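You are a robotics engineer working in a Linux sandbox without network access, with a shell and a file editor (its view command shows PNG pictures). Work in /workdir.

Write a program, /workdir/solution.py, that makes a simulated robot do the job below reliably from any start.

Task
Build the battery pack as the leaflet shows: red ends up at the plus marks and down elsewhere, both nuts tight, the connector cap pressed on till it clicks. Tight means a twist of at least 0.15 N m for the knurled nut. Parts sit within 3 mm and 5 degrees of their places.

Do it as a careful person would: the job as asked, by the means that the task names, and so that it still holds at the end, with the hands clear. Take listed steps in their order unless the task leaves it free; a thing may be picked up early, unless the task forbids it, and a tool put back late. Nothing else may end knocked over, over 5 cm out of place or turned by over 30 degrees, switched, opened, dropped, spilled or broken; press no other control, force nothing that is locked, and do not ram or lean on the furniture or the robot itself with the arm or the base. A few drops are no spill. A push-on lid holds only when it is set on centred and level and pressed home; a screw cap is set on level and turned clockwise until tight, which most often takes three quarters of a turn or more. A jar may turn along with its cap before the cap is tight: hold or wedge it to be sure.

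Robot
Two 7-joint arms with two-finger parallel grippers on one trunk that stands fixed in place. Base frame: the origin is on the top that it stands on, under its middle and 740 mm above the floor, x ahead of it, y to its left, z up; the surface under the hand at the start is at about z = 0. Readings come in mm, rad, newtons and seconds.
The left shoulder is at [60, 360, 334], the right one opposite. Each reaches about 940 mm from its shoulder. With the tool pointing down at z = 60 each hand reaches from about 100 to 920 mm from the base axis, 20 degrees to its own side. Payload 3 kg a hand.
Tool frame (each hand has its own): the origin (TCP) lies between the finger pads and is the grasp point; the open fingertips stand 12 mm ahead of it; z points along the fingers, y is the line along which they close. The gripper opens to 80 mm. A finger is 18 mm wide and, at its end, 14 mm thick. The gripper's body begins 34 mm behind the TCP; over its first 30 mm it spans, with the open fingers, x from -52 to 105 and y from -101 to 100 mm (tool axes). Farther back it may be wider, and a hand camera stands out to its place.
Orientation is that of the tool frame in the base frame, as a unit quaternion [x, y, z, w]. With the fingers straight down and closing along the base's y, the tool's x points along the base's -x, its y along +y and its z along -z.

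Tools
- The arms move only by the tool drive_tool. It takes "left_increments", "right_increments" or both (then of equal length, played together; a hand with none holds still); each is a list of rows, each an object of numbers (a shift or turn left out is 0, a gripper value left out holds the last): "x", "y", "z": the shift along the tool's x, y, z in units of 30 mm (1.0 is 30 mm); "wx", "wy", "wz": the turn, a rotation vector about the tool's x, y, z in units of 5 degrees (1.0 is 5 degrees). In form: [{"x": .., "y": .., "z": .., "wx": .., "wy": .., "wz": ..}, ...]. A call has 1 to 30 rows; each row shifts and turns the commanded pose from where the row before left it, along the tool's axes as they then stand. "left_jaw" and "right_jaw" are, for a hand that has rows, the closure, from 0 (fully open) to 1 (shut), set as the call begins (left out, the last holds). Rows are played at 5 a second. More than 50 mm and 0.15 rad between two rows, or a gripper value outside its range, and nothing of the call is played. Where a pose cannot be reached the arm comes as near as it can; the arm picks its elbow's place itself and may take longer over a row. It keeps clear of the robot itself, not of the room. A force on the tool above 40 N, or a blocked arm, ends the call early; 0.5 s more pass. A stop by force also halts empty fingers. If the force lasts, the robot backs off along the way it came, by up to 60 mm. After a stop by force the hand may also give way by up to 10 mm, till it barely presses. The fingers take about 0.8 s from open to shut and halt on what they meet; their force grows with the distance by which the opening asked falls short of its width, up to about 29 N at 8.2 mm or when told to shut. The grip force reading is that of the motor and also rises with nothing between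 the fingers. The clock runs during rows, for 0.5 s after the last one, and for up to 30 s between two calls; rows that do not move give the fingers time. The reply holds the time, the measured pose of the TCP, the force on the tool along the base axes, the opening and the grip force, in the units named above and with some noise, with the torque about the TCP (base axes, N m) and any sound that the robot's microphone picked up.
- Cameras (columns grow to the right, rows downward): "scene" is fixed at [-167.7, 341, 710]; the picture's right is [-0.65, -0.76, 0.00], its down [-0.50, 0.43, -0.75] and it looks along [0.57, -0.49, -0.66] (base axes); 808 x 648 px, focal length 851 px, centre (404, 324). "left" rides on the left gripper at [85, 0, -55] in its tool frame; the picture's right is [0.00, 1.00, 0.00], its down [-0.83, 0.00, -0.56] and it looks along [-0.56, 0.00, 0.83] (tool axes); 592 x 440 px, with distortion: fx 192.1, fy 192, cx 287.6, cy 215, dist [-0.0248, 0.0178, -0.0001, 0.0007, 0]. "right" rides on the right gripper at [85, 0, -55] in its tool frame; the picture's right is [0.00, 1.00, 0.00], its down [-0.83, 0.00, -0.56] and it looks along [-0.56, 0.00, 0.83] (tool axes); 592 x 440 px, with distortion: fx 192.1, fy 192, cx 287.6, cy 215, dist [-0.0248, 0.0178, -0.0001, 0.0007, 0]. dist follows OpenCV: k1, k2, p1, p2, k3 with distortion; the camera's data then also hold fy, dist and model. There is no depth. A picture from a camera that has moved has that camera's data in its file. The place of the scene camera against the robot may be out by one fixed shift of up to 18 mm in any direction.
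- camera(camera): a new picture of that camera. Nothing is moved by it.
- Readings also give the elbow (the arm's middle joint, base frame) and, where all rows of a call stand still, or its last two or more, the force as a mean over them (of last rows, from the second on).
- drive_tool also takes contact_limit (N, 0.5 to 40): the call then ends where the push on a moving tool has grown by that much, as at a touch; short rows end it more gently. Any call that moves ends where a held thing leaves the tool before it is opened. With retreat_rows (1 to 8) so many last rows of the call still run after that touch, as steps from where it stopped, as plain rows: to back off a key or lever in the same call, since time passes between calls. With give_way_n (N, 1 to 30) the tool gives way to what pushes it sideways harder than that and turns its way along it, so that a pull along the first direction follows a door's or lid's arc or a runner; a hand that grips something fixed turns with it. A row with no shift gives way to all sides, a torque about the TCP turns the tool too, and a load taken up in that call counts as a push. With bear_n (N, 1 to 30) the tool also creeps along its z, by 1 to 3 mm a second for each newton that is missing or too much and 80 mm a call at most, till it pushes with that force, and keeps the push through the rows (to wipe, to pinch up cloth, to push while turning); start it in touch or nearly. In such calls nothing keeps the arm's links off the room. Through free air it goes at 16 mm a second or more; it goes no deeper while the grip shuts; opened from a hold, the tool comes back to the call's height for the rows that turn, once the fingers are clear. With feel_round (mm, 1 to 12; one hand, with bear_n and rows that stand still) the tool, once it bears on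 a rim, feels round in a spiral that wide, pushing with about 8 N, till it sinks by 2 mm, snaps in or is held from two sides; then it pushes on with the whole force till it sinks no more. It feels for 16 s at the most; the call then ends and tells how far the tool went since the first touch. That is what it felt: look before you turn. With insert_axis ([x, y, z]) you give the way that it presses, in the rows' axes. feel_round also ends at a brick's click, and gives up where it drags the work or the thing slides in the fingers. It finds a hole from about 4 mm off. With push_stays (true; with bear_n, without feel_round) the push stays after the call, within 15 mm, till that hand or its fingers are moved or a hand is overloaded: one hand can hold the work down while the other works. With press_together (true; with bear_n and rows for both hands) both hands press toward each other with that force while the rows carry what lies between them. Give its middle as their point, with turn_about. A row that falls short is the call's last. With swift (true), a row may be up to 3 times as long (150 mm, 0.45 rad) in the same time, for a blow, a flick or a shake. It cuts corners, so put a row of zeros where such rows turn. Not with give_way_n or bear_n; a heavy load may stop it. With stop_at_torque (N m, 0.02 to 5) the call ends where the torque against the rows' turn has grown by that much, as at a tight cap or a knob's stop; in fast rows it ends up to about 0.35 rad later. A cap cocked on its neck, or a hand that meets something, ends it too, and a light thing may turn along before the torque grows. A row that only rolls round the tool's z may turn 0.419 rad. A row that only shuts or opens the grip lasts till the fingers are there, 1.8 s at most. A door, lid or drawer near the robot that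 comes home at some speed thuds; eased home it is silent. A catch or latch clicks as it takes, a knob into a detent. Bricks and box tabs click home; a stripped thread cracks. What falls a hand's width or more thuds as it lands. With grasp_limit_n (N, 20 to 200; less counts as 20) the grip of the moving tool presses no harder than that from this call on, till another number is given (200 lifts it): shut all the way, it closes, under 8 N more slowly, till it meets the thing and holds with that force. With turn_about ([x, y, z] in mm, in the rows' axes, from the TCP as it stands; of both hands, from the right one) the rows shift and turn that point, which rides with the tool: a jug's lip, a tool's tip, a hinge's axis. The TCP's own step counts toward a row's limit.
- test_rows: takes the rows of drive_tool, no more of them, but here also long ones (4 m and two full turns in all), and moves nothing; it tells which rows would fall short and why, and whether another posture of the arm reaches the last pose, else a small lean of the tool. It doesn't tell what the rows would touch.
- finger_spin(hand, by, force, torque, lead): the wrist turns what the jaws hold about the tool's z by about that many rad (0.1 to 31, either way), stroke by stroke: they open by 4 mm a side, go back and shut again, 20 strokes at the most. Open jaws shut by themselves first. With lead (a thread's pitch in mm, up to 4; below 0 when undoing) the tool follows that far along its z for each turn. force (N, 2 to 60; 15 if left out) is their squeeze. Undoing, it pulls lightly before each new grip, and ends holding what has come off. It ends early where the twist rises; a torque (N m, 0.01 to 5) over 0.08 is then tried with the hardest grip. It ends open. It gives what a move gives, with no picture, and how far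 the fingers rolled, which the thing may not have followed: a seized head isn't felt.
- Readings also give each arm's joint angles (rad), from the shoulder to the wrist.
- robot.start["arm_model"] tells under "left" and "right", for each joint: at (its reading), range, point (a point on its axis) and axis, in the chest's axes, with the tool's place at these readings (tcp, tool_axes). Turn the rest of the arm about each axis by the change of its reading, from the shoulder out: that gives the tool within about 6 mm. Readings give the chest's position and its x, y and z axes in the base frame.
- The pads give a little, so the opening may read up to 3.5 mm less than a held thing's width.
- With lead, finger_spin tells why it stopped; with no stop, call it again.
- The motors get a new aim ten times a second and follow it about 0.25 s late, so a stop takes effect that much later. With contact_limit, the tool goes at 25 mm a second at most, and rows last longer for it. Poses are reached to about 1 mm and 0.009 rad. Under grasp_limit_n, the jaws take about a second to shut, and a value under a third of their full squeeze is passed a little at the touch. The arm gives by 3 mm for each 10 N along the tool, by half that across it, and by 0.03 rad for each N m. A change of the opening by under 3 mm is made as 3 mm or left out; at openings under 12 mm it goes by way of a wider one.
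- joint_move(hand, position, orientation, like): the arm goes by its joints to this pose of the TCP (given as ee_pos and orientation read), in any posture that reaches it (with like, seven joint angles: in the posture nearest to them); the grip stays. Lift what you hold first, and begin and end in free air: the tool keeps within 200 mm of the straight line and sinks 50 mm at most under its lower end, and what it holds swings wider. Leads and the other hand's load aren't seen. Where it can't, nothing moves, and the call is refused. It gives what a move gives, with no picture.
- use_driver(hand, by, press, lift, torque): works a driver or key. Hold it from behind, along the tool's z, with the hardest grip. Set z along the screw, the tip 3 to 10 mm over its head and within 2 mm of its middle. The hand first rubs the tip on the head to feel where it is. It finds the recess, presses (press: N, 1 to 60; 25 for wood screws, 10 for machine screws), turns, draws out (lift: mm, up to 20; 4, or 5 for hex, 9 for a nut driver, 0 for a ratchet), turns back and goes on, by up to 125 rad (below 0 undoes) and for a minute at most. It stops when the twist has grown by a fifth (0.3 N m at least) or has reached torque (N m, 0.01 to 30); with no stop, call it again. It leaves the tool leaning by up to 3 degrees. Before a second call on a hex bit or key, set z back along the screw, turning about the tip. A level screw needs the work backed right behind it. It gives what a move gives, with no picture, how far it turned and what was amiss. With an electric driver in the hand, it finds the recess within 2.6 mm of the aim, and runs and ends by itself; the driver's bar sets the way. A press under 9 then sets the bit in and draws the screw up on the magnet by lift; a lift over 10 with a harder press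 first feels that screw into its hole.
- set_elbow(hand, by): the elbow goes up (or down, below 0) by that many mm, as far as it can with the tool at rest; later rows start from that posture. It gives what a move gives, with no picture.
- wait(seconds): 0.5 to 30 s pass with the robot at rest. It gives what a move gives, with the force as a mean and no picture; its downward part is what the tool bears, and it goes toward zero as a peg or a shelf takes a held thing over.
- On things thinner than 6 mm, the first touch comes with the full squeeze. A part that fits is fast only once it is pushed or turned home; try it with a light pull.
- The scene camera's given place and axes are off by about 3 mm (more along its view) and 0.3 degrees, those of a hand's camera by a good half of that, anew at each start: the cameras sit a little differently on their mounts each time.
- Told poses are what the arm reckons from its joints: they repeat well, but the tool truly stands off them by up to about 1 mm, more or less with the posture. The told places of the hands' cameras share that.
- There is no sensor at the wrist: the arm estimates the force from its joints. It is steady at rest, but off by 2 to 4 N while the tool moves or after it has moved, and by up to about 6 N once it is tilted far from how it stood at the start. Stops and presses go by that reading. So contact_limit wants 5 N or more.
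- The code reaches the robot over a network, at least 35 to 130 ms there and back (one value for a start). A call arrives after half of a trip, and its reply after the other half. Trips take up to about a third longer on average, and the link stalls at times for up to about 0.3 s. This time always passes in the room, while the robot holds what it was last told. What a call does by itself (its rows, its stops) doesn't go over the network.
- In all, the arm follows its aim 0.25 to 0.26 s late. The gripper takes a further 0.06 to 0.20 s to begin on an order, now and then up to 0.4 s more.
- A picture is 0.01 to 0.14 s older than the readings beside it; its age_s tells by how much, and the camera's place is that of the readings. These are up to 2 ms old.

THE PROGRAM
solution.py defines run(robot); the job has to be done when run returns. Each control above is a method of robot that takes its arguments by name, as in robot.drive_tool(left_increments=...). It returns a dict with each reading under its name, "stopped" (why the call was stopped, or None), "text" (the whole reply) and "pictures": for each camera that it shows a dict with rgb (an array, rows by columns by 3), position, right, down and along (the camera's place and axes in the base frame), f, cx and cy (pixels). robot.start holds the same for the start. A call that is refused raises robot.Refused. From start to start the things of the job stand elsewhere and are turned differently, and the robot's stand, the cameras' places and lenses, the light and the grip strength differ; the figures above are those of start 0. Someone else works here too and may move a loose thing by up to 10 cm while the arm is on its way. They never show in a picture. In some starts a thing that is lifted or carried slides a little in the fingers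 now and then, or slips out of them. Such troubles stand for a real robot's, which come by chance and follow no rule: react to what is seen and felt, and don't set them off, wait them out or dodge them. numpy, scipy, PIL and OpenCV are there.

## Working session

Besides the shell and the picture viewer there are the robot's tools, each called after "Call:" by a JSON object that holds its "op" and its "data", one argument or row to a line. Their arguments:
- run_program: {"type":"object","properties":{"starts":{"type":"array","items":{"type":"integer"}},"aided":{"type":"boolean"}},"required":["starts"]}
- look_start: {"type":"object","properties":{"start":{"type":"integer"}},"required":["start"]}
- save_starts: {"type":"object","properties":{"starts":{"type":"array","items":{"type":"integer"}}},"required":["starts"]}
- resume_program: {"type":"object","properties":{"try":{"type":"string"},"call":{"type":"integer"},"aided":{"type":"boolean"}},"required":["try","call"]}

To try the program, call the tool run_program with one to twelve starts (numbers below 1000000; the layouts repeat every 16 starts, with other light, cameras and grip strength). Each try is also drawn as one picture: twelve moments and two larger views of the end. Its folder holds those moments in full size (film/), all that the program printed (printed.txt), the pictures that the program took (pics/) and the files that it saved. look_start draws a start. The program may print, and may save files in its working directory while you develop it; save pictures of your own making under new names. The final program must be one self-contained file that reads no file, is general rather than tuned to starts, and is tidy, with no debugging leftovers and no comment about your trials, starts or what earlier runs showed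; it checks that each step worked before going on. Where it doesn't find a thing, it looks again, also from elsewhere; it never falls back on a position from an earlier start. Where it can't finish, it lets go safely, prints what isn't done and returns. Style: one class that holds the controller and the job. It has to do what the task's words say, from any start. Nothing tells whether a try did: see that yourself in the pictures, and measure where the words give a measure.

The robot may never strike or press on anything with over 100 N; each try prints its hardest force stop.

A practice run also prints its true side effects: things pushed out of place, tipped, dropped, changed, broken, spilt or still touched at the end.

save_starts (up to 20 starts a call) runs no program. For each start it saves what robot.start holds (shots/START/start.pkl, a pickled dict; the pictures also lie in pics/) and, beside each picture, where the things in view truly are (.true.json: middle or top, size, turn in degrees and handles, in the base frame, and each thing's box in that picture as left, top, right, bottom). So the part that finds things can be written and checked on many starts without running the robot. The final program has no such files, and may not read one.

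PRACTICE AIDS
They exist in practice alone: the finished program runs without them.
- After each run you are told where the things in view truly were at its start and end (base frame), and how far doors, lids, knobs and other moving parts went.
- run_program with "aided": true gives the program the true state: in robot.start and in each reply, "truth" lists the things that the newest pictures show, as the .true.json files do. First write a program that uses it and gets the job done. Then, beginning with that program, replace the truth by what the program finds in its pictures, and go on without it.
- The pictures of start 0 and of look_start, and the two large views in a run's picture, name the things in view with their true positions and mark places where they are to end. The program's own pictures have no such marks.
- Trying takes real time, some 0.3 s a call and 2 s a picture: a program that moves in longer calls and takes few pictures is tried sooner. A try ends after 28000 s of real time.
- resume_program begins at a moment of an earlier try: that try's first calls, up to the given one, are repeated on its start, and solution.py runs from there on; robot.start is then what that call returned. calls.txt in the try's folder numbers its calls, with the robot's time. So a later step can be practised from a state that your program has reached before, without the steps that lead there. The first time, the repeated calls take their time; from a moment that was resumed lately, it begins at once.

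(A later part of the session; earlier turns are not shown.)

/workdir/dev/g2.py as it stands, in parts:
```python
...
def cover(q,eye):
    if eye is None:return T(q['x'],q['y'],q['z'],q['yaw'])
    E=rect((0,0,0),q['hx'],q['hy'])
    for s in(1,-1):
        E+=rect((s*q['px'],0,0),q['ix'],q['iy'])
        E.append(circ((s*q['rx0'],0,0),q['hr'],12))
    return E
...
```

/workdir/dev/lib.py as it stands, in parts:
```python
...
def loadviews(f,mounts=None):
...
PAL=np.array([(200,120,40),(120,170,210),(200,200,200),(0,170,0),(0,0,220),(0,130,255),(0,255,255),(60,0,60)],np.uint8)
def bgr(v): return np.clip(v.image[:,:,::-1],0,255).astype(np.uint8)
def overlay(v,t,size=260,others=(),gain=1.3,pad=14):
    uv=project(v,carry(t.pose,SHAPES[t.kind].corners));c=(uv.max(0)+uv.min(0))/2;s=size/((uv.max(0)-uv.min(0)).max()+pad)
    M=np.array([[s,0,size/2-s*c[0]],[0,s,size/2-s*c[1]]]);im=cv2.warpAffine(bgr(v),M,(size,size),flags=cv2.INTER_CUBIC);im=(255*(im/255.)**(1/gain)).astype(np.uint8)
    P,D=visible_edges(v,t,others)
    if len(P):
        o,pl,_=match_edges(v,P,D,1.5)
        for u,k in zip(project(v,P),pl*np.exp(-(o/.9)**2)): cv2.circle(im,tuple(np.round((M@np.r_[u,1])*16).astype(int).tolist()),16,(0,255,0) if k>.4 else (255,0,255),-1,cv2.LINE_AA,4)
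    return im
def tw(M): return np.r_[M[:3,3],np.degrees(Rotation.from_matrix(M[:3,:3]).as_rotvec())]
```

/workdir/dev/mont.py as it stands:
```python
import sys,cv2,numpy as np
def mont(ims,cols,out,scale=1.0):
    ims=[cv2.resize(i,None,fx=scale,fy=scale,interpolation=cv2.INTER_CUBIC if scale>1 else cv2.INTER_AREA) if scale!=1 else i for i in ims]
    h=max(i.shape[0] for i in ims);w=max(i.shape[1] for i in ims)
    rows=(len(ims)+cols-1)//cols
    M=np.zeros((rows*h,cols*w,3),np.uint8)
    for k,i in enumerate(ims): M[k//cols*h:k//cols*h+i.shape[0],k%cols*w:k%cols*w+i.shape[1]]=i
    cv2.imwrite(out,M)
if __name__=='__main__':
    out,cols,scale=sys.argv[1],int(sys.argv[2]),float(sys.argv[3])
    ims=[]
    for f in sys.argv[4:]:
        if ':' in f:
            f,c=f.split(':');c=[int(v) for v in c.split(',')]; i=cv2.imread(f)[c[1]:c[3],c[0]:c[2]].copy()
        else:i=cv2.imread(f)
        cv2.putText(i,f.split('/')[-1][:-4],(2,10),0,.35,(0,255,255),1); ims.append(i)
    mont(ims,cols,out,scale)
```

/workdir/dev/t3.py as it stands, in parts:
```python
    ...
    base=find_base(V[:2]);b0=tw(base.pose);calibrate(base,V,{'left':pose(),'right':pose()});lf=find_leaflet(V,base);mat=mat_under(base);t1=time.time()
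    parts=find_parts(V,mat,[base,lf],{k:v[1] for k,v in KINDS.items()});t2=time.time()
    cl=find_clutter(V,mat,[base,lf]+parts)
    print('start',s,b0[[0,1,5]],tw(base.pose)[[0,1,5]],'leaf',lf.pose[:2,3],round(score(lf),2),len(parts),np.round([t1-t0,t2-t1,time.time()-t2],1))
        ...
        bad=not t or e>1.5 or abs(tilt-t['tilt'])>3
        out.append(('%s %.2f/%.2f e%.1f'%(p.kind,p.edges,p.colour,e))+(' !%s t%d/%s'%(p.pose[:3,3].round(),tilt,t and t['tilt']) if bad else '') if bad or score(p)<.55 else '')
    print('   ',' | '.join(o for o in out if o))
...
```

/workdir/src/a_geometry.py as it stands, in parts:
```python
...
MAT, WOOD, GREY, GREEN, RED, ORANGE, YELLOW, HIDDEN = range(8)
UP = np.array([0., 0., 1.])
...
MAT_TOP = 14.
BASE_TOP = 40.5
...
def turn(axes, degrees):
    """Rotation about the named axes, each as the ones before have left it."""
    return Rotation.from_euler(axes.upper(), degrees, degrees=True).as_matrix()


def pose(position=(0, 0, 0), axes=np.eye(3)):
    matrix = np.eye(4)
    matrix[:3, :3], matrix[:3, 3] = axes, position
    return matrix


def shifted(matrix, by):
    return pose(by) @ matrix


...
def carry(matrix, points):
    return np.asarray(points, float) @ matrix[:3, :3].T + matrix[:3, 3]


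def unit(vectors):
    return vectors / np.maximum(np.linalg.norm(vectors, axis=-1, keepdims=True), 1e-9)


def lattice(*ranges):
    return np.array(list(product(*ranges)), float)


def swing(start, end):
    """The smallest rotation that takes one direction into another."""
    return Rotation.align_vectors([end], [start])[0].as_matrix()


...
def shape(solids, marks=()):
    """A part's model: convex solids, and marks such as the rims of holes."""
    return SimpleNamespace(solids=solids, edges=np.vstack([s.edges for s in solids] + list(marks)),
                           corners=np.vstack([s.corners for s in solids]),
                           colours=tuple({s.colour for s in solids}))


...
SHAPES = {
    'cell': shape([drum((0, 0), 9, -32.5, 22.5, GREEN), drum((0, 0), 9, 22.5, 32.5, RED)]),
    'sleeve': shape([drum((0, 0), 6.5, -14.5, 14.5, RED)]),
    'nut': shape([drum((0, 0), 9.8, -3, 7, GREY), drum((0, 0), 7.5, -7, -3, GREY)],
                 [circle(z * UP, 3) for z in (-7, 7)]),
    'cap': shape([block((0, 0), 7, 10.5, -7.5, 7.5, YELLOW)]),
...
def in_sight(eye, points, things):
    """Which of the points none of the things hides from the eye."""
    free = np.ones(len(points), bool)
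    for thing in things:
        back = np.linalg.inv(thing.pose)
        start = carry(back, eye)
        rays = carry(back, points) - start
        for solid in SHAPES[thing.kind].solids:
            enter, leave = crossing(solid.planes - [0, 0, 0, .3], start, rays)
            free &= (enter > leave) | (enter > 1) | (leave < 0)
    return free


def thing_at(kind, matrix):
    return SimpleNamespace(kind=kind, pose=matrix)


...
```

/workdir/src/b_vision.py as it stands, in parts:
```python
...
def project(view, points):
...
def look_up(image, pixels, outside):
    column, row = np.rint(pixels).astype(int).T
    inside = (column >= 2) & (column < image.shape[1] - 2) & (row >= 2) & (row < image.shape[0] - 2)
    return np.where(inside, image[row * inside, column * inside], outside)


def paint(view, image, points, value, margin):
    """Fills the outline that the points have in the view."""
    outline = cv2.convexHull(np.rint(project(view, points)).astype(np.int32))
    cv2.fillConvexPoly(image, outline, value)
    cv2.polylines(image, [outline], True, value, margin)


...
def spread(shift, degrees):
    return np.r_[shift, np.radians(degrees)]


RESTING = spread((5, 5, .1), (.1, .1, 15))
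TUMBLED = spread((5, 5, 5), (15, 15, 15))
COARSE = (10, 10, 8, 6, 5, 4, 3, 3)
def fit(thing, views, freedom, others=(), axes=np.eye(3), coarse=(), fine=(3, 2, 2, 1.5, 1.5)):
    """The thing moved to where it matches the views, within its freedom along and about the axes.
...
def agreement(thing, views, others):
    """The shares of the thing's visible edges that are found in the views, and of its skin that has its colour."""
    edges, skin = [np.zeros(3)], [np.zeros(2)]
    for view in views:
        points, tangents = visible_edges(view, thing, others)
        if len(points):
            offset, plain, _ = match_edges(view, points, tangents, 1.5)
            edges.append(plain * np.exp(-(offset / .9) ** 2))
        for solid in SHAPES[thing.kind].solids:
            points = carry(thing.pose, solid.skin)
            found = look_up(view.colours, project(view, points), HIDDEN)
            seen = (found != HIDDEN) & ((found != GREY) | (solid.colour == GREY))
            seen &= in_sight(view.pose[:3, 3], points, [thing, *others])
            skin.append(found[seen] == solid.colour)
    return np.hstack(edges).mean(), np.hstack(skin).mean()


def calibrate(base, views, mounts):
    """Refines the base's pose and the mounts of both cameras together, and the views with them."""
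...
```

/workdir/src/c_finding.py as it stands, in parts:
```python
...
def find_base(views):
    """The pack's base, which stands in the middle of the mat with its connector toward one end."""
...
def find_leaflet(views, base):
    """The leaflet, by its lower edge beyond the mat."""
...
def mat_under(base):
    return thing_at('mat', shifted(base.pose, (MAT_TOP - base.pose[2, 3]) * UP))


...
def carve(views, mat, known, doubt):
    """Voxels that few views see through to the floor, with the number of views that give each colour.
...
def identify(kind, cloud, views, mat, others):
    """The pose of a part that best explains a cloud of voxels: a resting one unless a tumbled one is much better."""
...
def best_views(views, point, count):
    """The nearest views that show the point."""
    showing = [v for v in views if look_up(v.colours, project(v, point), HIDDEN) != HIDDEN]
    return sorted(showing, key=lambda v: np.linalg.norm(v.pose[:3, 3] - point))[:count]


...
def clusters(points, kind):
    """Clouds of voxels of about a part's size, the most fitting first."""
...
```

View /workdir/v/a.png

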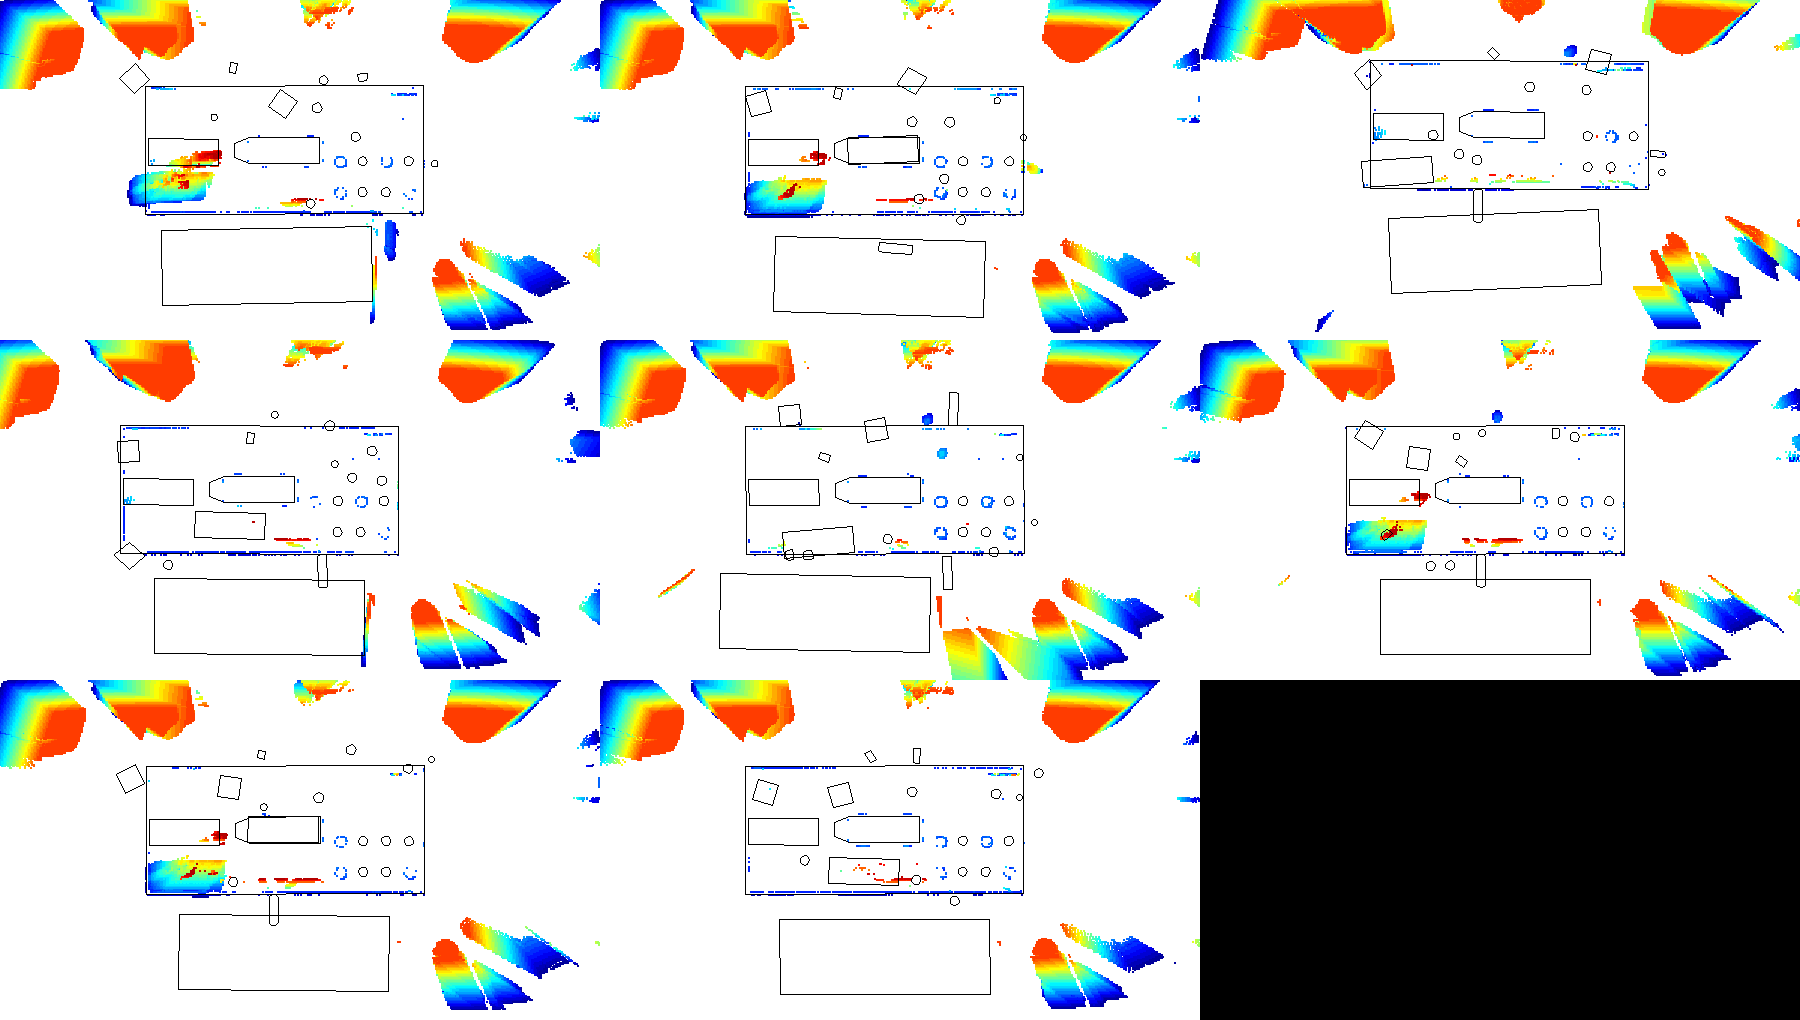

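```bash
cd /workdir/dev; cat > t5.py <<'E'
from lib import *
ims=[]
for s,kind,c in ((0,'cell',(514,140,9)),(1,'cell',(376,225,33)),(7,'nut',(192,-47,7)),(2,'nut',(141,100,7)),(2,'sleeve',(348,277,6))):
    V,T=loadviews('/workdir/runs/009_start%d/xp.pkl'%s)
    base=find_base(V[:2]);calibrate(base,V,{'left':pose(),'right':pose()});lf=find_leaflet(V,base);mat=mat_under(base)
    P,votes=carve(V,mat,[lf],2);c=np.array(c,float)
    n=np.linalg.norm(P-c,axis=1)<36
    col=GREY + (votes[:, GREY:HIDDEN] * [1, 1.5, 1.5, 1.5, 1.5]).argmax(1)
    print(s,kind,n.sum(),np.bincount(col[n],minlength=7),votes[n].mean(0))
    for cl in clusters(P[n&(col==KINDS[kind][0])],kind):
        p=identify(kind,cl,best_views(V,cl.mean(0),9),mat,[]);print('  ',len(cl),cl.mean(0),p.pose[:3,3],p.pose[:3,2],p.edges,p.colour)
    for v in best_views(V,c,9)[:6]:
        u=project(v,c);M=np.array([[3,0,100-3*u[0]],[0,3,75-3*u[1]]])
        ims.append(np.hstack([cv2.warpAffine(bgr(v),M,(200,150))[:,25:175],cv2.warpAffine(PAL[v.colours],M,(200,150),flags=0)[:,25:175]]))
    while len(ims)%6: ims.append(ims[-1]*0)
mont(ims,6,'/workdir/v/a.png')
E
python t5.py
```

```text
0 cell 909 [  0   0   0 889   8  12   0] [0.   0.92 0.38 6.98 0.05 0.11 0.06 7.5 ]
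   817 [509.51 137.76  13.38] [517.59 140.53   9.07] [-1.    0.01  0.  ] 0.349038262977177 0.22135416666666666
1 cell 1262 [   0    0    9 1005  216   31    1] [0.27 0.8  0.77 4.25 1.32 0.41 0.25 7.93]
   824 [374.69 218.71  27.44] [376.41 224.08  32.27] [-0.  0.  1.] 0.5565363534385939 0.6253521126760564
7 nut 204 [  0   0 204   0   0   0   0] [ 0.    0.76 10.21  0.    0.15  0.    0.    4.88]
   174 [192.29 -46.69  12.95] [191.03 -46.37   8.34] [ 0.15 -0.06  0.99] 0.46003067884352433 0.6507936507936508
2 nut 249 [  0   0 249   0   0   0   0] [0.03 0.65 8.39 0.   0.   0.   0.   6.94]
   218 [141.33  99.16  13.56] [140.99 100.32   9.7 ] [ 0.35 -0.94  0.  ] 0.35350110151801606 0.7890818858560794
2 sleeve 342 [  0   0   7  45 218  72   0] [0.04 0.85 0.4  1.32 3.98 2.15 0.   7.26]
   139 [347.27 274.01  10.36] [348.05 275.51   7.46] [-0.09 -0.82  0.57] 0.4925863535053421 0.5196078431372549
```

View /workdir/v/a.png

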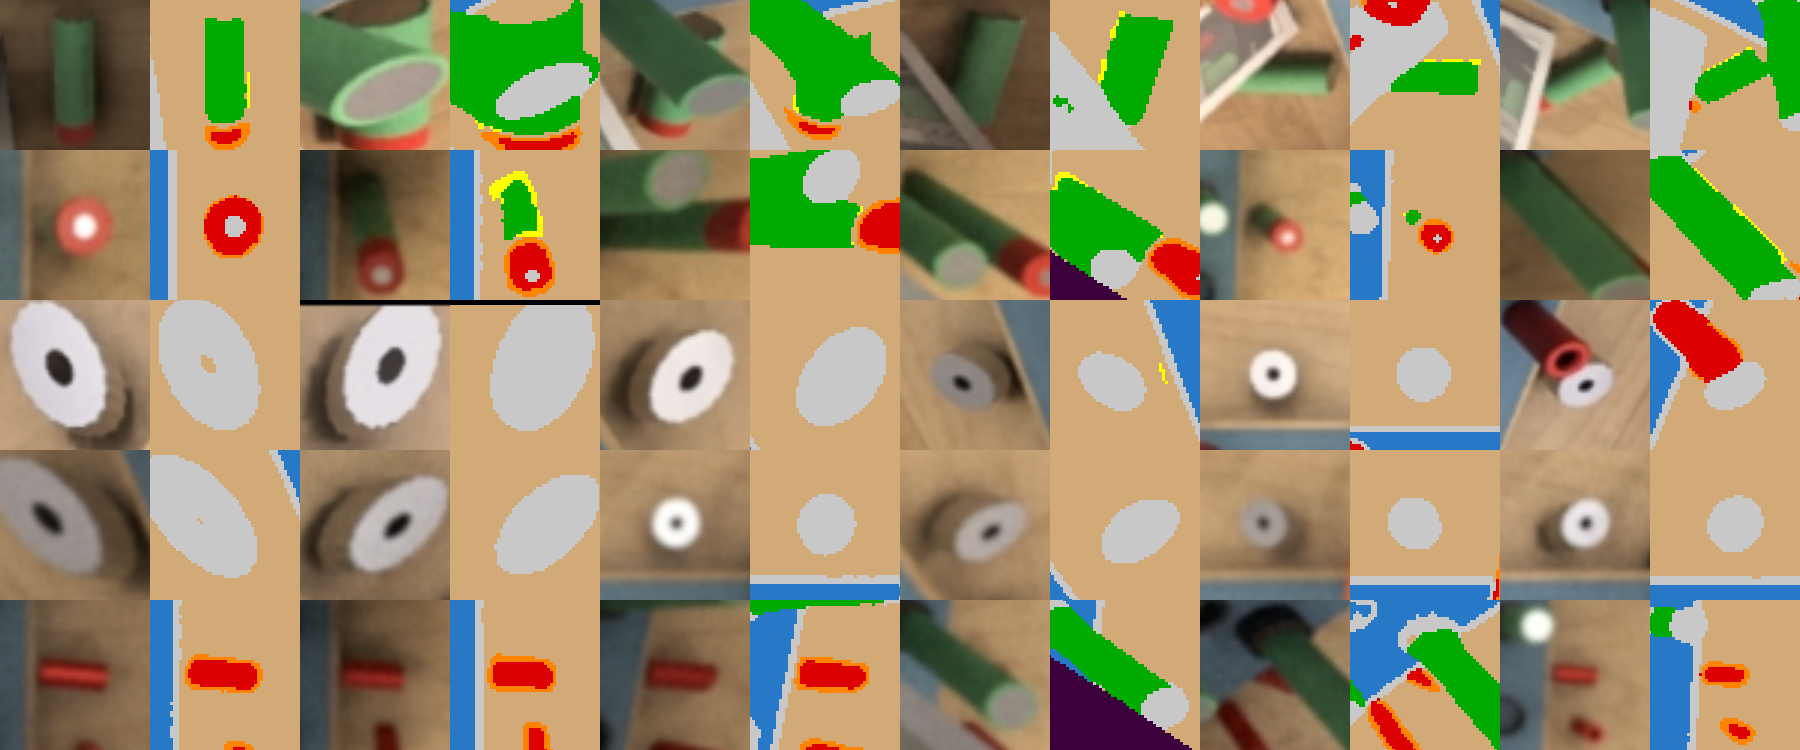

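```bash
cd /workdir; python - <<'E'
b=open('src/b_vision.py').read()
b=b.replace("edges, skin = [np.zeros(3)], [np.zeros(2)]","edges, skin = [np.zeros(3 * len(views) + 1)], [np.zeros(len(views) + 1)]")
b=b.replace("""            seen &= in_sight(view.pose[:3, 3], points, [thing, *others])
""","""            if thing.kind == 'nut':  # its sides mirror the floor
                seen &= points[:, 2] > thing.pose[2, 3] + 4
            seen &= in_sight(view.pose[:3, 3], points, [thing, *others])
""")
open('src/b_vision.py','w').write(b)
a=open('src/a_geometry.py').read()
a=a.replace("""        rays = carry(back, points) - start
        for solid in SHAPES[thing.kind].solids:
""","""        rays = carry(back, points) - start
        if not (np.linalg.norm(np.cross(unit(rays), start), axis=1) < SHAPES[thing.kind].radius).any():
            continue
        for solid in SHAPES[thing.kind].solids:
""")
a=a.replace("""    return SimpleNamespace(solids=solids, edges=np.vstack([s.edges for s in solids] + list(marks)),
                           corners=np.vstack([s.corners for s in solids]),
                           colours=tuple({s.colour for s in solids}))""","""    corners = np.vstack([s.corners for s in solids])
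    return SimpleNamespace(solids=solids, edges=np.vstack([s.edges for s in solids] + list(marks)), corners=corners,
                           radius=np.linalg.norm(corners, axis=1).max(), colours=tuple({s.colour for s in solids}))""")
open('src/a_geometry.py','w').write(a)
E
cat > src/c_finding.py <<'E'


# ---------------------------------------------------------------- finding things

AREA = np.array([(40., -640.), (720., 560.)])
VOXEL = 3.
KINDS = {'cell': (GREEN, 8), 'bridge': (ORANGE, 2), 'sleeve': (RED, 2), 'cap': (YELLOW, 1),
         'collar': (GREY, 1), 'cover': (GREY, 1), 'nut': (GREY, 2)}  # main colour and number
STANCES = {'cell': ((0, 0, 1), (0, 0, -1), (1, 0, 0)), 'sleeve': ((0, 0, 1), (1, 0, 0)),
           'nut': ((0, 0, 1), (0, 0, -1), (1, 0, 0)), 'cap': ((0, 0, 1), (0, 1, 0)),
           'bridge': ((0, 0, 1),), 'collar': ((0, 0, 1),), 'cover': ((0, 0, 1),)}  # own axes that can point up
ROUND = ('cell', 'sleeve', 'nut')
PLATES = ('collar', 'cover')


def ground(step):
    """Points of the table's plane over the working area, as rows (x) by columns (y)."""
    x, y = np.meshgrid(*(np.arange(*ends, step) for ends in AREA.T), indexing='ij')
    return np.stack([x, y, 0 * x], -1)


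def colour_at(view, points):
    return look_up(view.colours, project(view, points), HIDDEN)


def share_of(views, height, colours):
    """For each spot of a level plane, the share of the views that see it in one of the colours."""
    spots = ground(2)
    seen = np.array([colour_at(view, spots.reshape(-1, 3) + height * UP) for view in views])
    share = np.isin(seen, colours).sum(0) / np.maximum((seen != HIDDEN).sum(0), 1)
    return share.reshape(spots.shape[:2]).astype(np.float32)


def best_oblong(share, half, rim, yaws):
    """Where an oblong is best filled, with its rim (-x, +x, -y, +y) left empty: the score and a level pose."""
    size = int(np.hypot(*half) + max(rim)) // 2
    offsets = 2 * lattice(*[range(-size, size + 1)] * 2, (0,))
    best = (-np.inf, None)
    for yaw in yaws:
        x, y, _ = (offsets @ turn('z', yaw)).T
        inner = (np.abs(x) <= half[0]) & (np.abs(y) <= half[1])
        outer = ((x > -half[0] - rim[0]) & (x < half[0] + rim[1])
                 & (y > -half[1] - rim[2]) & (y < half[1] + rim[3]) & ~inner)
        kernel = (inner / inner.sum() - outer / outer.sum()).reshape(2 * size + 1, -1).astype(np.float32)
        _, fill, _, (column, row) = cv2.minMaxLoc(cv2.filter2D(share, -1, kernel, borderType=cv2.BORDER_CONSTANT))
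        if fill > best[0]:
            best = (fill, pose((*(AREA[0] + (2 * row, 2 * column)), 0), turn('z', yaw)))
    return best


def find_base(views):
    """The pack's base, which stands in the middle of the mat with its connector toward one end."""
    share = share_of(views, MAT_TOP, [MAT])
    yaws = range(0, 180, 6)
    for around in (np.arange(-4, 4.1, .5), ()):
        fill, middle = best_oblong(share, (275, 125), (12,) * 4, yaws)
        yaws = np.degrees(np.arctan2(middle[1, 0], middle[0, 0])) + np.array(around)
    if fill < .4:
        return None
    ends = [thing_at('base', shifted(middle, BASE_TOP * UP) @ pose(axes=turn('z', yaw))) for yaw in (0, 180)]
    plug = SHAPES['base'].solids[1].skin
    return max(ends, key=lambda base: sum((colour_at(view, carry(base.pose, plug)) == YELLOW).sum() for view in views))


def find_leaflet(views, base):
    """The leaflet, by its lower edge beyond the mat."""
    share = share_of(views, 4, [GREY, GREEN, RED, ORANGE, YELLOW])
    share[ground(2)[..., 0] < base.pose[0, 3] + 120] = 0
    fill, strip = best_oblong(share, (210, 8), (14, 14, 12, 0), np.arange(-102, -77, 1.5))
    if fill < .4:
        return None
    return fit(thing_at('leaflet', strip @ pose((0, -11, 0), turn('x', 60))), views, RESTING, fine=(4, 3, 2, 2))


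def mat_under(base):
    return thing_at('mat', shifted(base.pose, (MAT_TOP - base.pose[2, 3]) * UP))


def inside(thing, points, margin):
    local = carry(np.linalg.inv(thing.pose), points)
    return np.any([(local @ s.planes[:, :3].T - s.planes[:, 3]).max(-1) < margin
                   for s in SHAPES[thing.kind].solids], axis=0)


def floor_at(mat, points, margin=0):
    """The height of the mat or the table under the points."""
    local = np.abs(carry(np.linalg.inv(mat.pose), points)[..., :2])
    return MAT_TOP * (local < SHAPES['mat'].corners.max(0)[:2] + margin).all(-1)


def outline_of(view, things):
    """The pixels that the things cover."""
    covered = np.zeros_like(view.colours)
    for thing in things:
        for solid in SHAPES[thing.kind].solids:
            corners = carry(thing.pose, solid.corners)
            paint(view, covered, (corners[:, None] + corners).reshape(-1, 3) / 2, 1, 5)
    return covered > 0


def carve(views, mat, leaflet, known):
    """Voxels that few views see through to the floor or the leaflet, with the number of views for each colour.

    What the views show of the known things speaks neither for nor against a voxel.
    """
    spots = ground(VOXEL).reshape(-1, 3)
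    spots[:, 2] = floor_at(mat, spots)
    points = (spots + (np.arange(3, 90, VOXEL)[:, None, None] * UP)).reshape(-1, 3).astype(np.float32)
    votes = np.zeros((len(points), 8), np.uint8)
    for view in views:
        colours = view.colours.copy()
        colours[outline_of(view, [leaflet]) & (colours == GREY)] = WOOD
        colours[outline_of(view, known) & (colours > WOOD)] = HIDDEN
        votes[np.arange(len(points)), look_up(colours, project(view, points), HIDDEN)] += 1
        keep = votes[:, MAT] + votes[:, WOOD] <= 2
        points, votes = points[keep], votes[keep]
    keep = votes[:, GREY:HIDDEN].sum(1) >= np.maximum(2, 3 * (votes[:, MAT] + votes[:, WOOD]))
    local = carry(np.linalg.inv(leaflet.pose), points)
    keep &= (np.abs(local[:, 0]) > 218) | (local[:, 2] > 4)
    return points[keep].astype(float), votes[keep]


def lumps(points, density):
    """A label for each voxel by the connected lump that it is in; 0 where it has too few neighbours."""
    index = np.rint((points - points.min(0)) / VOXEL).astype(int)
    grid = np.zeros(index.max(0) + 1, np.float32)
    grid[tuple(index.T)] = 1
    return ndimage.label(ndimage.uniform_filter(grid, 3, mode='constant') > density)[0][tuple(index.T)]


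def clusters(points, kind):
    """Clouds of voxels of about a part's size, the most fitting first."""
    if not len(points):
        return []
    volume = sum(np.prod(np.ptp(s.corners, axis=0)) for s in SHAPES[kind].solids) / VOXEL ** 3
    labels = lumps(points, .45)
    clouds = []
    for label in np.flatnonzero(np.bincount(labels) > .15 * volume):
        cloud = points[labels == label]
        while label and .15 * volume < len(cloud) < 8 * volume:
            core = cloud[np.argmin(np.linalg.norm(cloud - cloud.mean(0), axis=1))]
            near = np.linalg.norm(cloud - core, axis=1) < 1.3 * SHAPES[kind].radius
            clouds.append(cloud[near])
            cloud = cloud[~near]
    return sorted((c for c in clouds if len(c) > .15 * volume), key=lambda c: abs(np.log(len(c) / volume)))


def standing(kind, up, yaw, spot):
    """The pose of a part that rests on the spot with one of its own axes up."""
    axes = turn('z', yaw) @ swing(up, UP)
    return pose(spot - UP * (SHAPES[kind].corners @ axes[2]).min(), axes)


def score(thing):
    return thing.edges * (.3 + .7 * thing.colour)


def best_views(views, point, count):
    """The views that show the point from nearest and most steeply."""
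    def remoteness(view):
        ray = view.pose[:3, 3] - point
        return np.linalg.norm(ray) / max(unit(ray)[2], .01) ** 2
    return sorted((view for view in views if colour_at(view, point) != HIDDEN), key=remoteness)[:count]


def identify(kind, middle, views, mat, others):
    """The pose of a part near a point that fits the views best: a resting one unless a tumbled one is much better."""
    yaws = {'cell': range(0, 360, 45), 'nut': range(0, 360, 45), 'bridge': (0, 30, 60)}.get(kind, range(0, 180, 45))
    resting = [standing(kind, up, yaw, middle * [1, 1, 0] + level * UP)
               for level in {float(floor_at(mat, middle, margin)) for margin in (-6, 6)} for up in STANCES[kind]
               for yaw in (yaws if kind not in ROUND or not up[2] else (0,))]
    coarse = () if kind == 'nut' else COARSE
    found = []
    for freedom, merit in ((RESTING, 1), (TUMBLED, .85)):
        poses = resting if freedom is RESTING else [pose(middle, guess.pose[:3, :3]) for guess in rough[-4:]]
        rough = sorted((fit(thing_at(kind, p), views[:4], freedom, others, coarse=coarse, fine=(3, 2)) for p in poses),
                       key=score)
        for guess in rough[-2:]:
            part = fit(guess, views, freedom, others)
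            part.resting = freedom is RESTING
            corners = carry(part.pose, SHAPES[kind].corners)
            sunk = max(0, (floor_at(mat, corners, -3) - corners[:, 2]).max() - 1.5)
            part.edges *= np.exp(-sunk / 4)
            found.append((merit * score(part), part))
    return max(found, key=lambda pair: pair[0])[1]


def find_plates(kinds, views, mat, others):
    """The collar and the cover, among the grey oblongs of their size."""
    height = MAT_TOP + 11
    share = share_of(views, height, [GREY])
    for thing in others:
        share[inside(thing, ground(2) + height * UP, 12 if thing.kind == 'leaflet' else 3)] = 0
    found = []
    for _ in range(len(kinds) + 2):
        fill, spot = best_oblong(share, (70, 26), (8,) * 4, range(0, 180, 4))
        if fill < .25:
            break
        share[inside(thing_at('cover', spot), ground(2), 3)] = 0
        seen = best_views(views, spot[:3, 3] + height * UP, 8)
        for kind, raised in product(kinds, (0, 8)):
            start = spot @ standing(kind, UP, 0, (floor_at(mat, spot[:3, 3]) + raised) * UP)
            for freedom, merit in ((spread((5, 5, 1), (.1, .1, 5)), 1), (spread((5, 5, 5), (5, 5, 5)), .8)):
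                part = fit(thing_at(kind, start), seen, freedom, others, fine=(5, 4, 3, 3, 2, 2, 1.5))
                part.resting = merit == 1
                found.append((merit * score(part), part))
    parts = []
    for merit, part in sorted(found, key=lambda pair: -pair[0]):
        if merit > .3 and all(p.kind != part.kind and not inside(p, part.pose[:3, 3], 10) for p in parts):
            parts.append(part)
    return parts


def find_parts(views, mat, leaflet, known, wanted):
    """The loose parts beside the known things, at most as many of each kind as are wanted."""
    points, votes = carve(views, mat, leaflet, ())
    colour = GREY + (votes[:, GREY:HIDDEN] * [1, 1.5, 1.5, 1.5, 1.5]).argmax(1)
    parts = []
    for kind, (own_colour, _) in KINDS.items():
        others = [leaflet, *known, *parts]
        if kind == PLATES[0] and any(wanted[k] for k in PLATES):
            parts += find_plates([k for k in PLATES if wanted[k]], views, mat, others)
        if kind in PLATES or not wanted[kind]:
            continue
        free = points[colour == own_colour]
        for thing in others[1:]:
            free = free[~inside(thing, free, 6)]
        found = [identify(kind, cloud.mean(0), best_views(views, cloud.mean(0), 7), mat, others)
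                 for cloud in clusters(free, kind)[:wanted[kind] + 4]]
        found = sorted((p for p in found if score(p) > .25), key=score, reverse=True)
        parts += [p for i, p in enumerate(found)
                  if not any(inside(q, p.pose[:3, 3], 3) for q in found[:i] + others)][:wanted[kind]]
    return parts


def find_clutter(views, mat, leaflet, known):
    """Points of whatever else stands on the mat and the table."""
    points, _ = carve(views, mat, leaflet, [leaflet, *known])
    for thing in known:
        points = points[~inside(thing, points, 4)]
    points = points[points[:, 2] - floor_at(mat, points, 6) > 7]
    if not len(points):
        return points
    labels = lumps(points, 0)
    return points[np.isin(labels, labels[points[:, 2] - floor_at(mat, points) < 13])]
E
cd dev; sed -i 's/find_parts(V,mat,\[base,lf\]/find_parts(V,mat,lf,[base]/; s/find_clutter(V,mat,\[base,lf\]+parts)/find_clutter(V,mat,lf,[base]+parts)/; s/score(p)<.55/score(p)<.42/' t3.py; python t3.py 0 1 2 4 6 7 8 10
```

```text
start 0 [340.  -70.  -89.5] [340.44 -70.36 -89.9 ] leaf [ 494.6  -107.13] 0.49 17 [ 1.4 15.9  2.9]
    cell 0.60/0.45 e0.5 | cap 0.71/0.71 e725.1 ![155. 552.  10.] t41/180
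start 1 [338. -70. -90.] [340.57 -70.37 -89.92] leaf [515.73 -78.09] 0.47 15 [ 1.5 15.6  2.6]
    cell 0.52/0.72 e1.1 | cell 0.52/0.56 e0.8 | cap 0.67/0.71 e-1.0 ![ 227. -164.   21.] t0/None
start 2 [292. -22. -90.] [289.98 -20.79 -90.1 ] leaf [465.25 -53.65] 0.47 17 [ 1.5 18.7  2.7]
    cell 0.49/0.67 e1.0 | cell 0.47/0.56 e1.1 | cell 0.45/0.51 e1.1 | cell 0.32/0.87 e7.9 ![455. -83.  17.] t94/61 | sleeve 0.46/0.91 e217.4 ![599. 312.   7.] t89/0 | sleeve 0.50/0.42 e0.9 | cap 0.60/0.79 e-1.0 ![147. -53.   7.] t0/None
start 4 [ 340. -120.  -90.] [ 339.84 -120.43  -90.04] leaf [ 516.79 -120.48] 0.46 17 [ 1.4 15.8  2.7]
    cell 0.58/0.83 e1.1 ![501.   6.  23.] t66/60 | cell 0.55/0.62 e1.0 | cap 0.63/0.73 e-1.0 ![ 237. -138.   22.] t0/None
start 6 [340. -72. -90.] [340.33 -69.83 -89.91] leaf [ 508.49 -188.59] 0.54 17 [ 1.5 17.2  2.7]
    cell 0.58/0.55 e0.7 | cell 0.55/0.58 e0.9 | cell 0.60/0.48 e1.4 | bridge 0.57/0.62 e0.9 | cap 0.70/0.74 e-1.0 ![ 274. -191.   21.] t0/None
start 7 [338. -68. -90.] [340.17 -69.69 -89.94] leaf [516.48 -69.74] 0.43 16 [ 1.4 15.4  3. ]
    cell 0.58/0.60 e0.9 | cap 0.74/0.80 e-1.0 ![ 283. -117.   21.] t0/None
start 8 [338. -70. -90.] [340.13 -69.53 -89.9 ] leaf [508.94 -70.89] 0.49 16 [ 1.4 13.8  2.6]
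    cell 0.62/0.68 e1.5 ![500. -92.  26.] t55/50 | cell 0.62/0.51 e1.0 | cap 0.72/0.70 e-1.0 ![ 190. -116.   10.] t90/None
start 10 [338. -70. -90.] [339.78 -70.25 -89.95] leaf [515.73 -70.21] 0.51 17 [ 1.5 17.2  2.6]
    cell 0.56/0.64 e0.8 | cell 0.55/0.61 e1.1 | sleeve 0.59/0.39 e0.6 | cap 0.66/0.70 e-1.0 ![193. -99.   8.] t0/None
```

View /workdir/v/a.png

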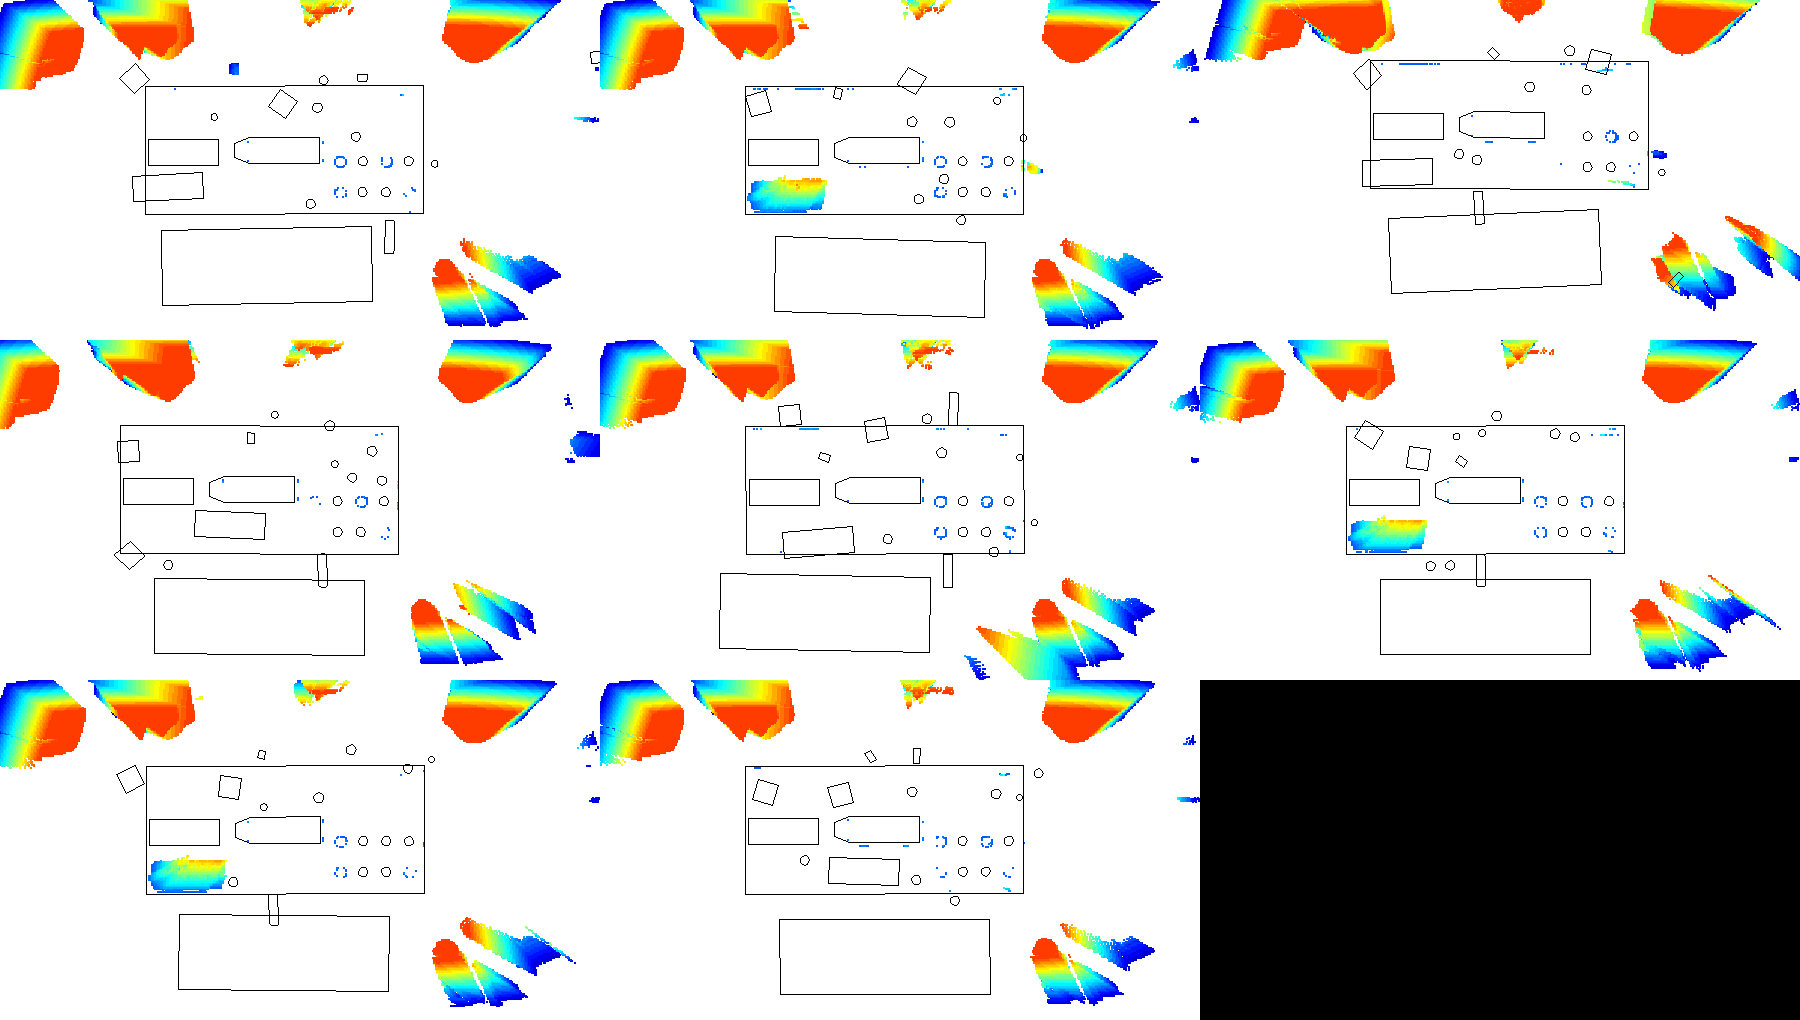

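```bash
cd /workdir/dev; cat > t5.py <<'E'
from lib import *
ims=[]
for s in (1,7):
    V,T=loadviews('/workdir/runs/009_start%d/xp.pkl'%s)
    base=find_base(V[:2]);calibrate(base,V,{'left':pose(),'right':pose()});lf=find_leaflet(V,base);mat=mat_under(base)
    share=share_of(V,25,[GREY]);ims.append(cv2.cvtColor((share[60:260,120:420]*255).astype(np.uint8),8))
    for thing in (lf,base): share[inside(thing, ground(2) + 25 * UP, 12 if thing.kind == 'leaflet' else 3)] = 0
    for _ in range(4):
        fill, spot = best_oblong(share, (70, 26), (8,) * 4, range(0, 180, 4));print(fill,tw(spot));share[inside(thing_at('cover', spot), ground(2), 3)] = 0
    seen=best_views(V,np.array([430,-268,25.]),8)
    t=fit(thing_at('collar',pose((430,-268,24),turn('z',90))),seen,RESTING);print(tw(t.pose),t.edges,t.colour,[V.index(v) if 0 else v.tag for v in seen])
    ims+=[overlay(v,t,300) for v in seen[:5]]
    if s==1:
        P,votes=carve(V,mat,lf,());col=GREY + (votes[:, GREY:HIDDEN] * [1, 1.5, 1.5, 1.5, 1.5]).argmax(1)
        for cl in clusters(P[col==GREEN],'cell'):
            p=identify('cell',cl.mean(0),best_views(V,cl.mean(0),7),mat,[lf,base]);print('  ',len(cl),cl.mean(0),p.pose[:3,3],p.pose[:3,2],p.edges,p.colour)
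mont(ims,6,'/workdir/v/a.png')
E
python t5.py
```

```text
0.7826658487319946 [ 346. -274.    0.    0.    0.   92.]
0.6183567047119141 [ 694. -382.    0.    0.    0.   88.]
0.5354631543159485 [694. 238.   0.   0.   0.  88.]
0.4995329976081848 [  64. -382.    0.    0.    0.   92.]
[ 430.72 -268.23   23.95    0.2     0.16   90.08] 0.6061886900689749 0.9704142011834319 ['survey', 'survey', 'first', 'survey', 'cal', 'survey', 'cal', 'survey']
   863 [423.3   84.07  47.88] [424.25  85.63  46.34] [ 0. -0. -1.] 0.5603118076024356 0.6853146853146853
   873 [423.91 130.91  47.86] [424.21 131.77  46.23] [ 0.  0. -1.] 0.522208147761393 0.5609756097560976
   922 [363.02  87.85  45.72] [362.58  85.57  46.08] [ 0. -0. -1.] 0.5846020703230667 0.7006802721088435
   562 [398.02  49.18  40.07] [397.68  48.49  45.83] [-0.01  0.    1.  ] 0.7009360095286504 0.9232954545454546
   435 [438.31  -2.26  38.12] [438.58  -2.33  46.06] [-0.01  0.    1.  ] 0.7665450114069501 0.8025078369905956
   430 [480.23  82.25  27.59] [480.37  82.79  32.28] [-0. -0.  1.] 0.6944604054072715 0.6824925816023739
   1636 [368.1  195.86  38.33] [362.58 177.33  46.4 ] [ 0.  0. -1.] 0.5181066229415627 0.723404255319149
   128 [531.81 -42.86  47.32] [536.1  -48.01  52.68] [ 0.82 -0.42 -0.38] 0.2666100339980438 0.6933333333333334
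0.7830607295036316 [ 344. -274.    0.    0.    0.   92.]
0.6200740337371826 [ 694. -394.    0.    0.    0.   88.]
0.5070807933807373 [694. 256.   0.   0.   0.  88.]
0.49545857310295105 [ 694. -252.    0.    0.    0.   92.]
[ 430.37 -267.66   24.2     0.13    0.09   90.09] 0.6840946933692788 0.9636363636363636 ['survey', 'survey', 'first', 'survey', 'cal', 'survey', 'cal', 'survey']
```

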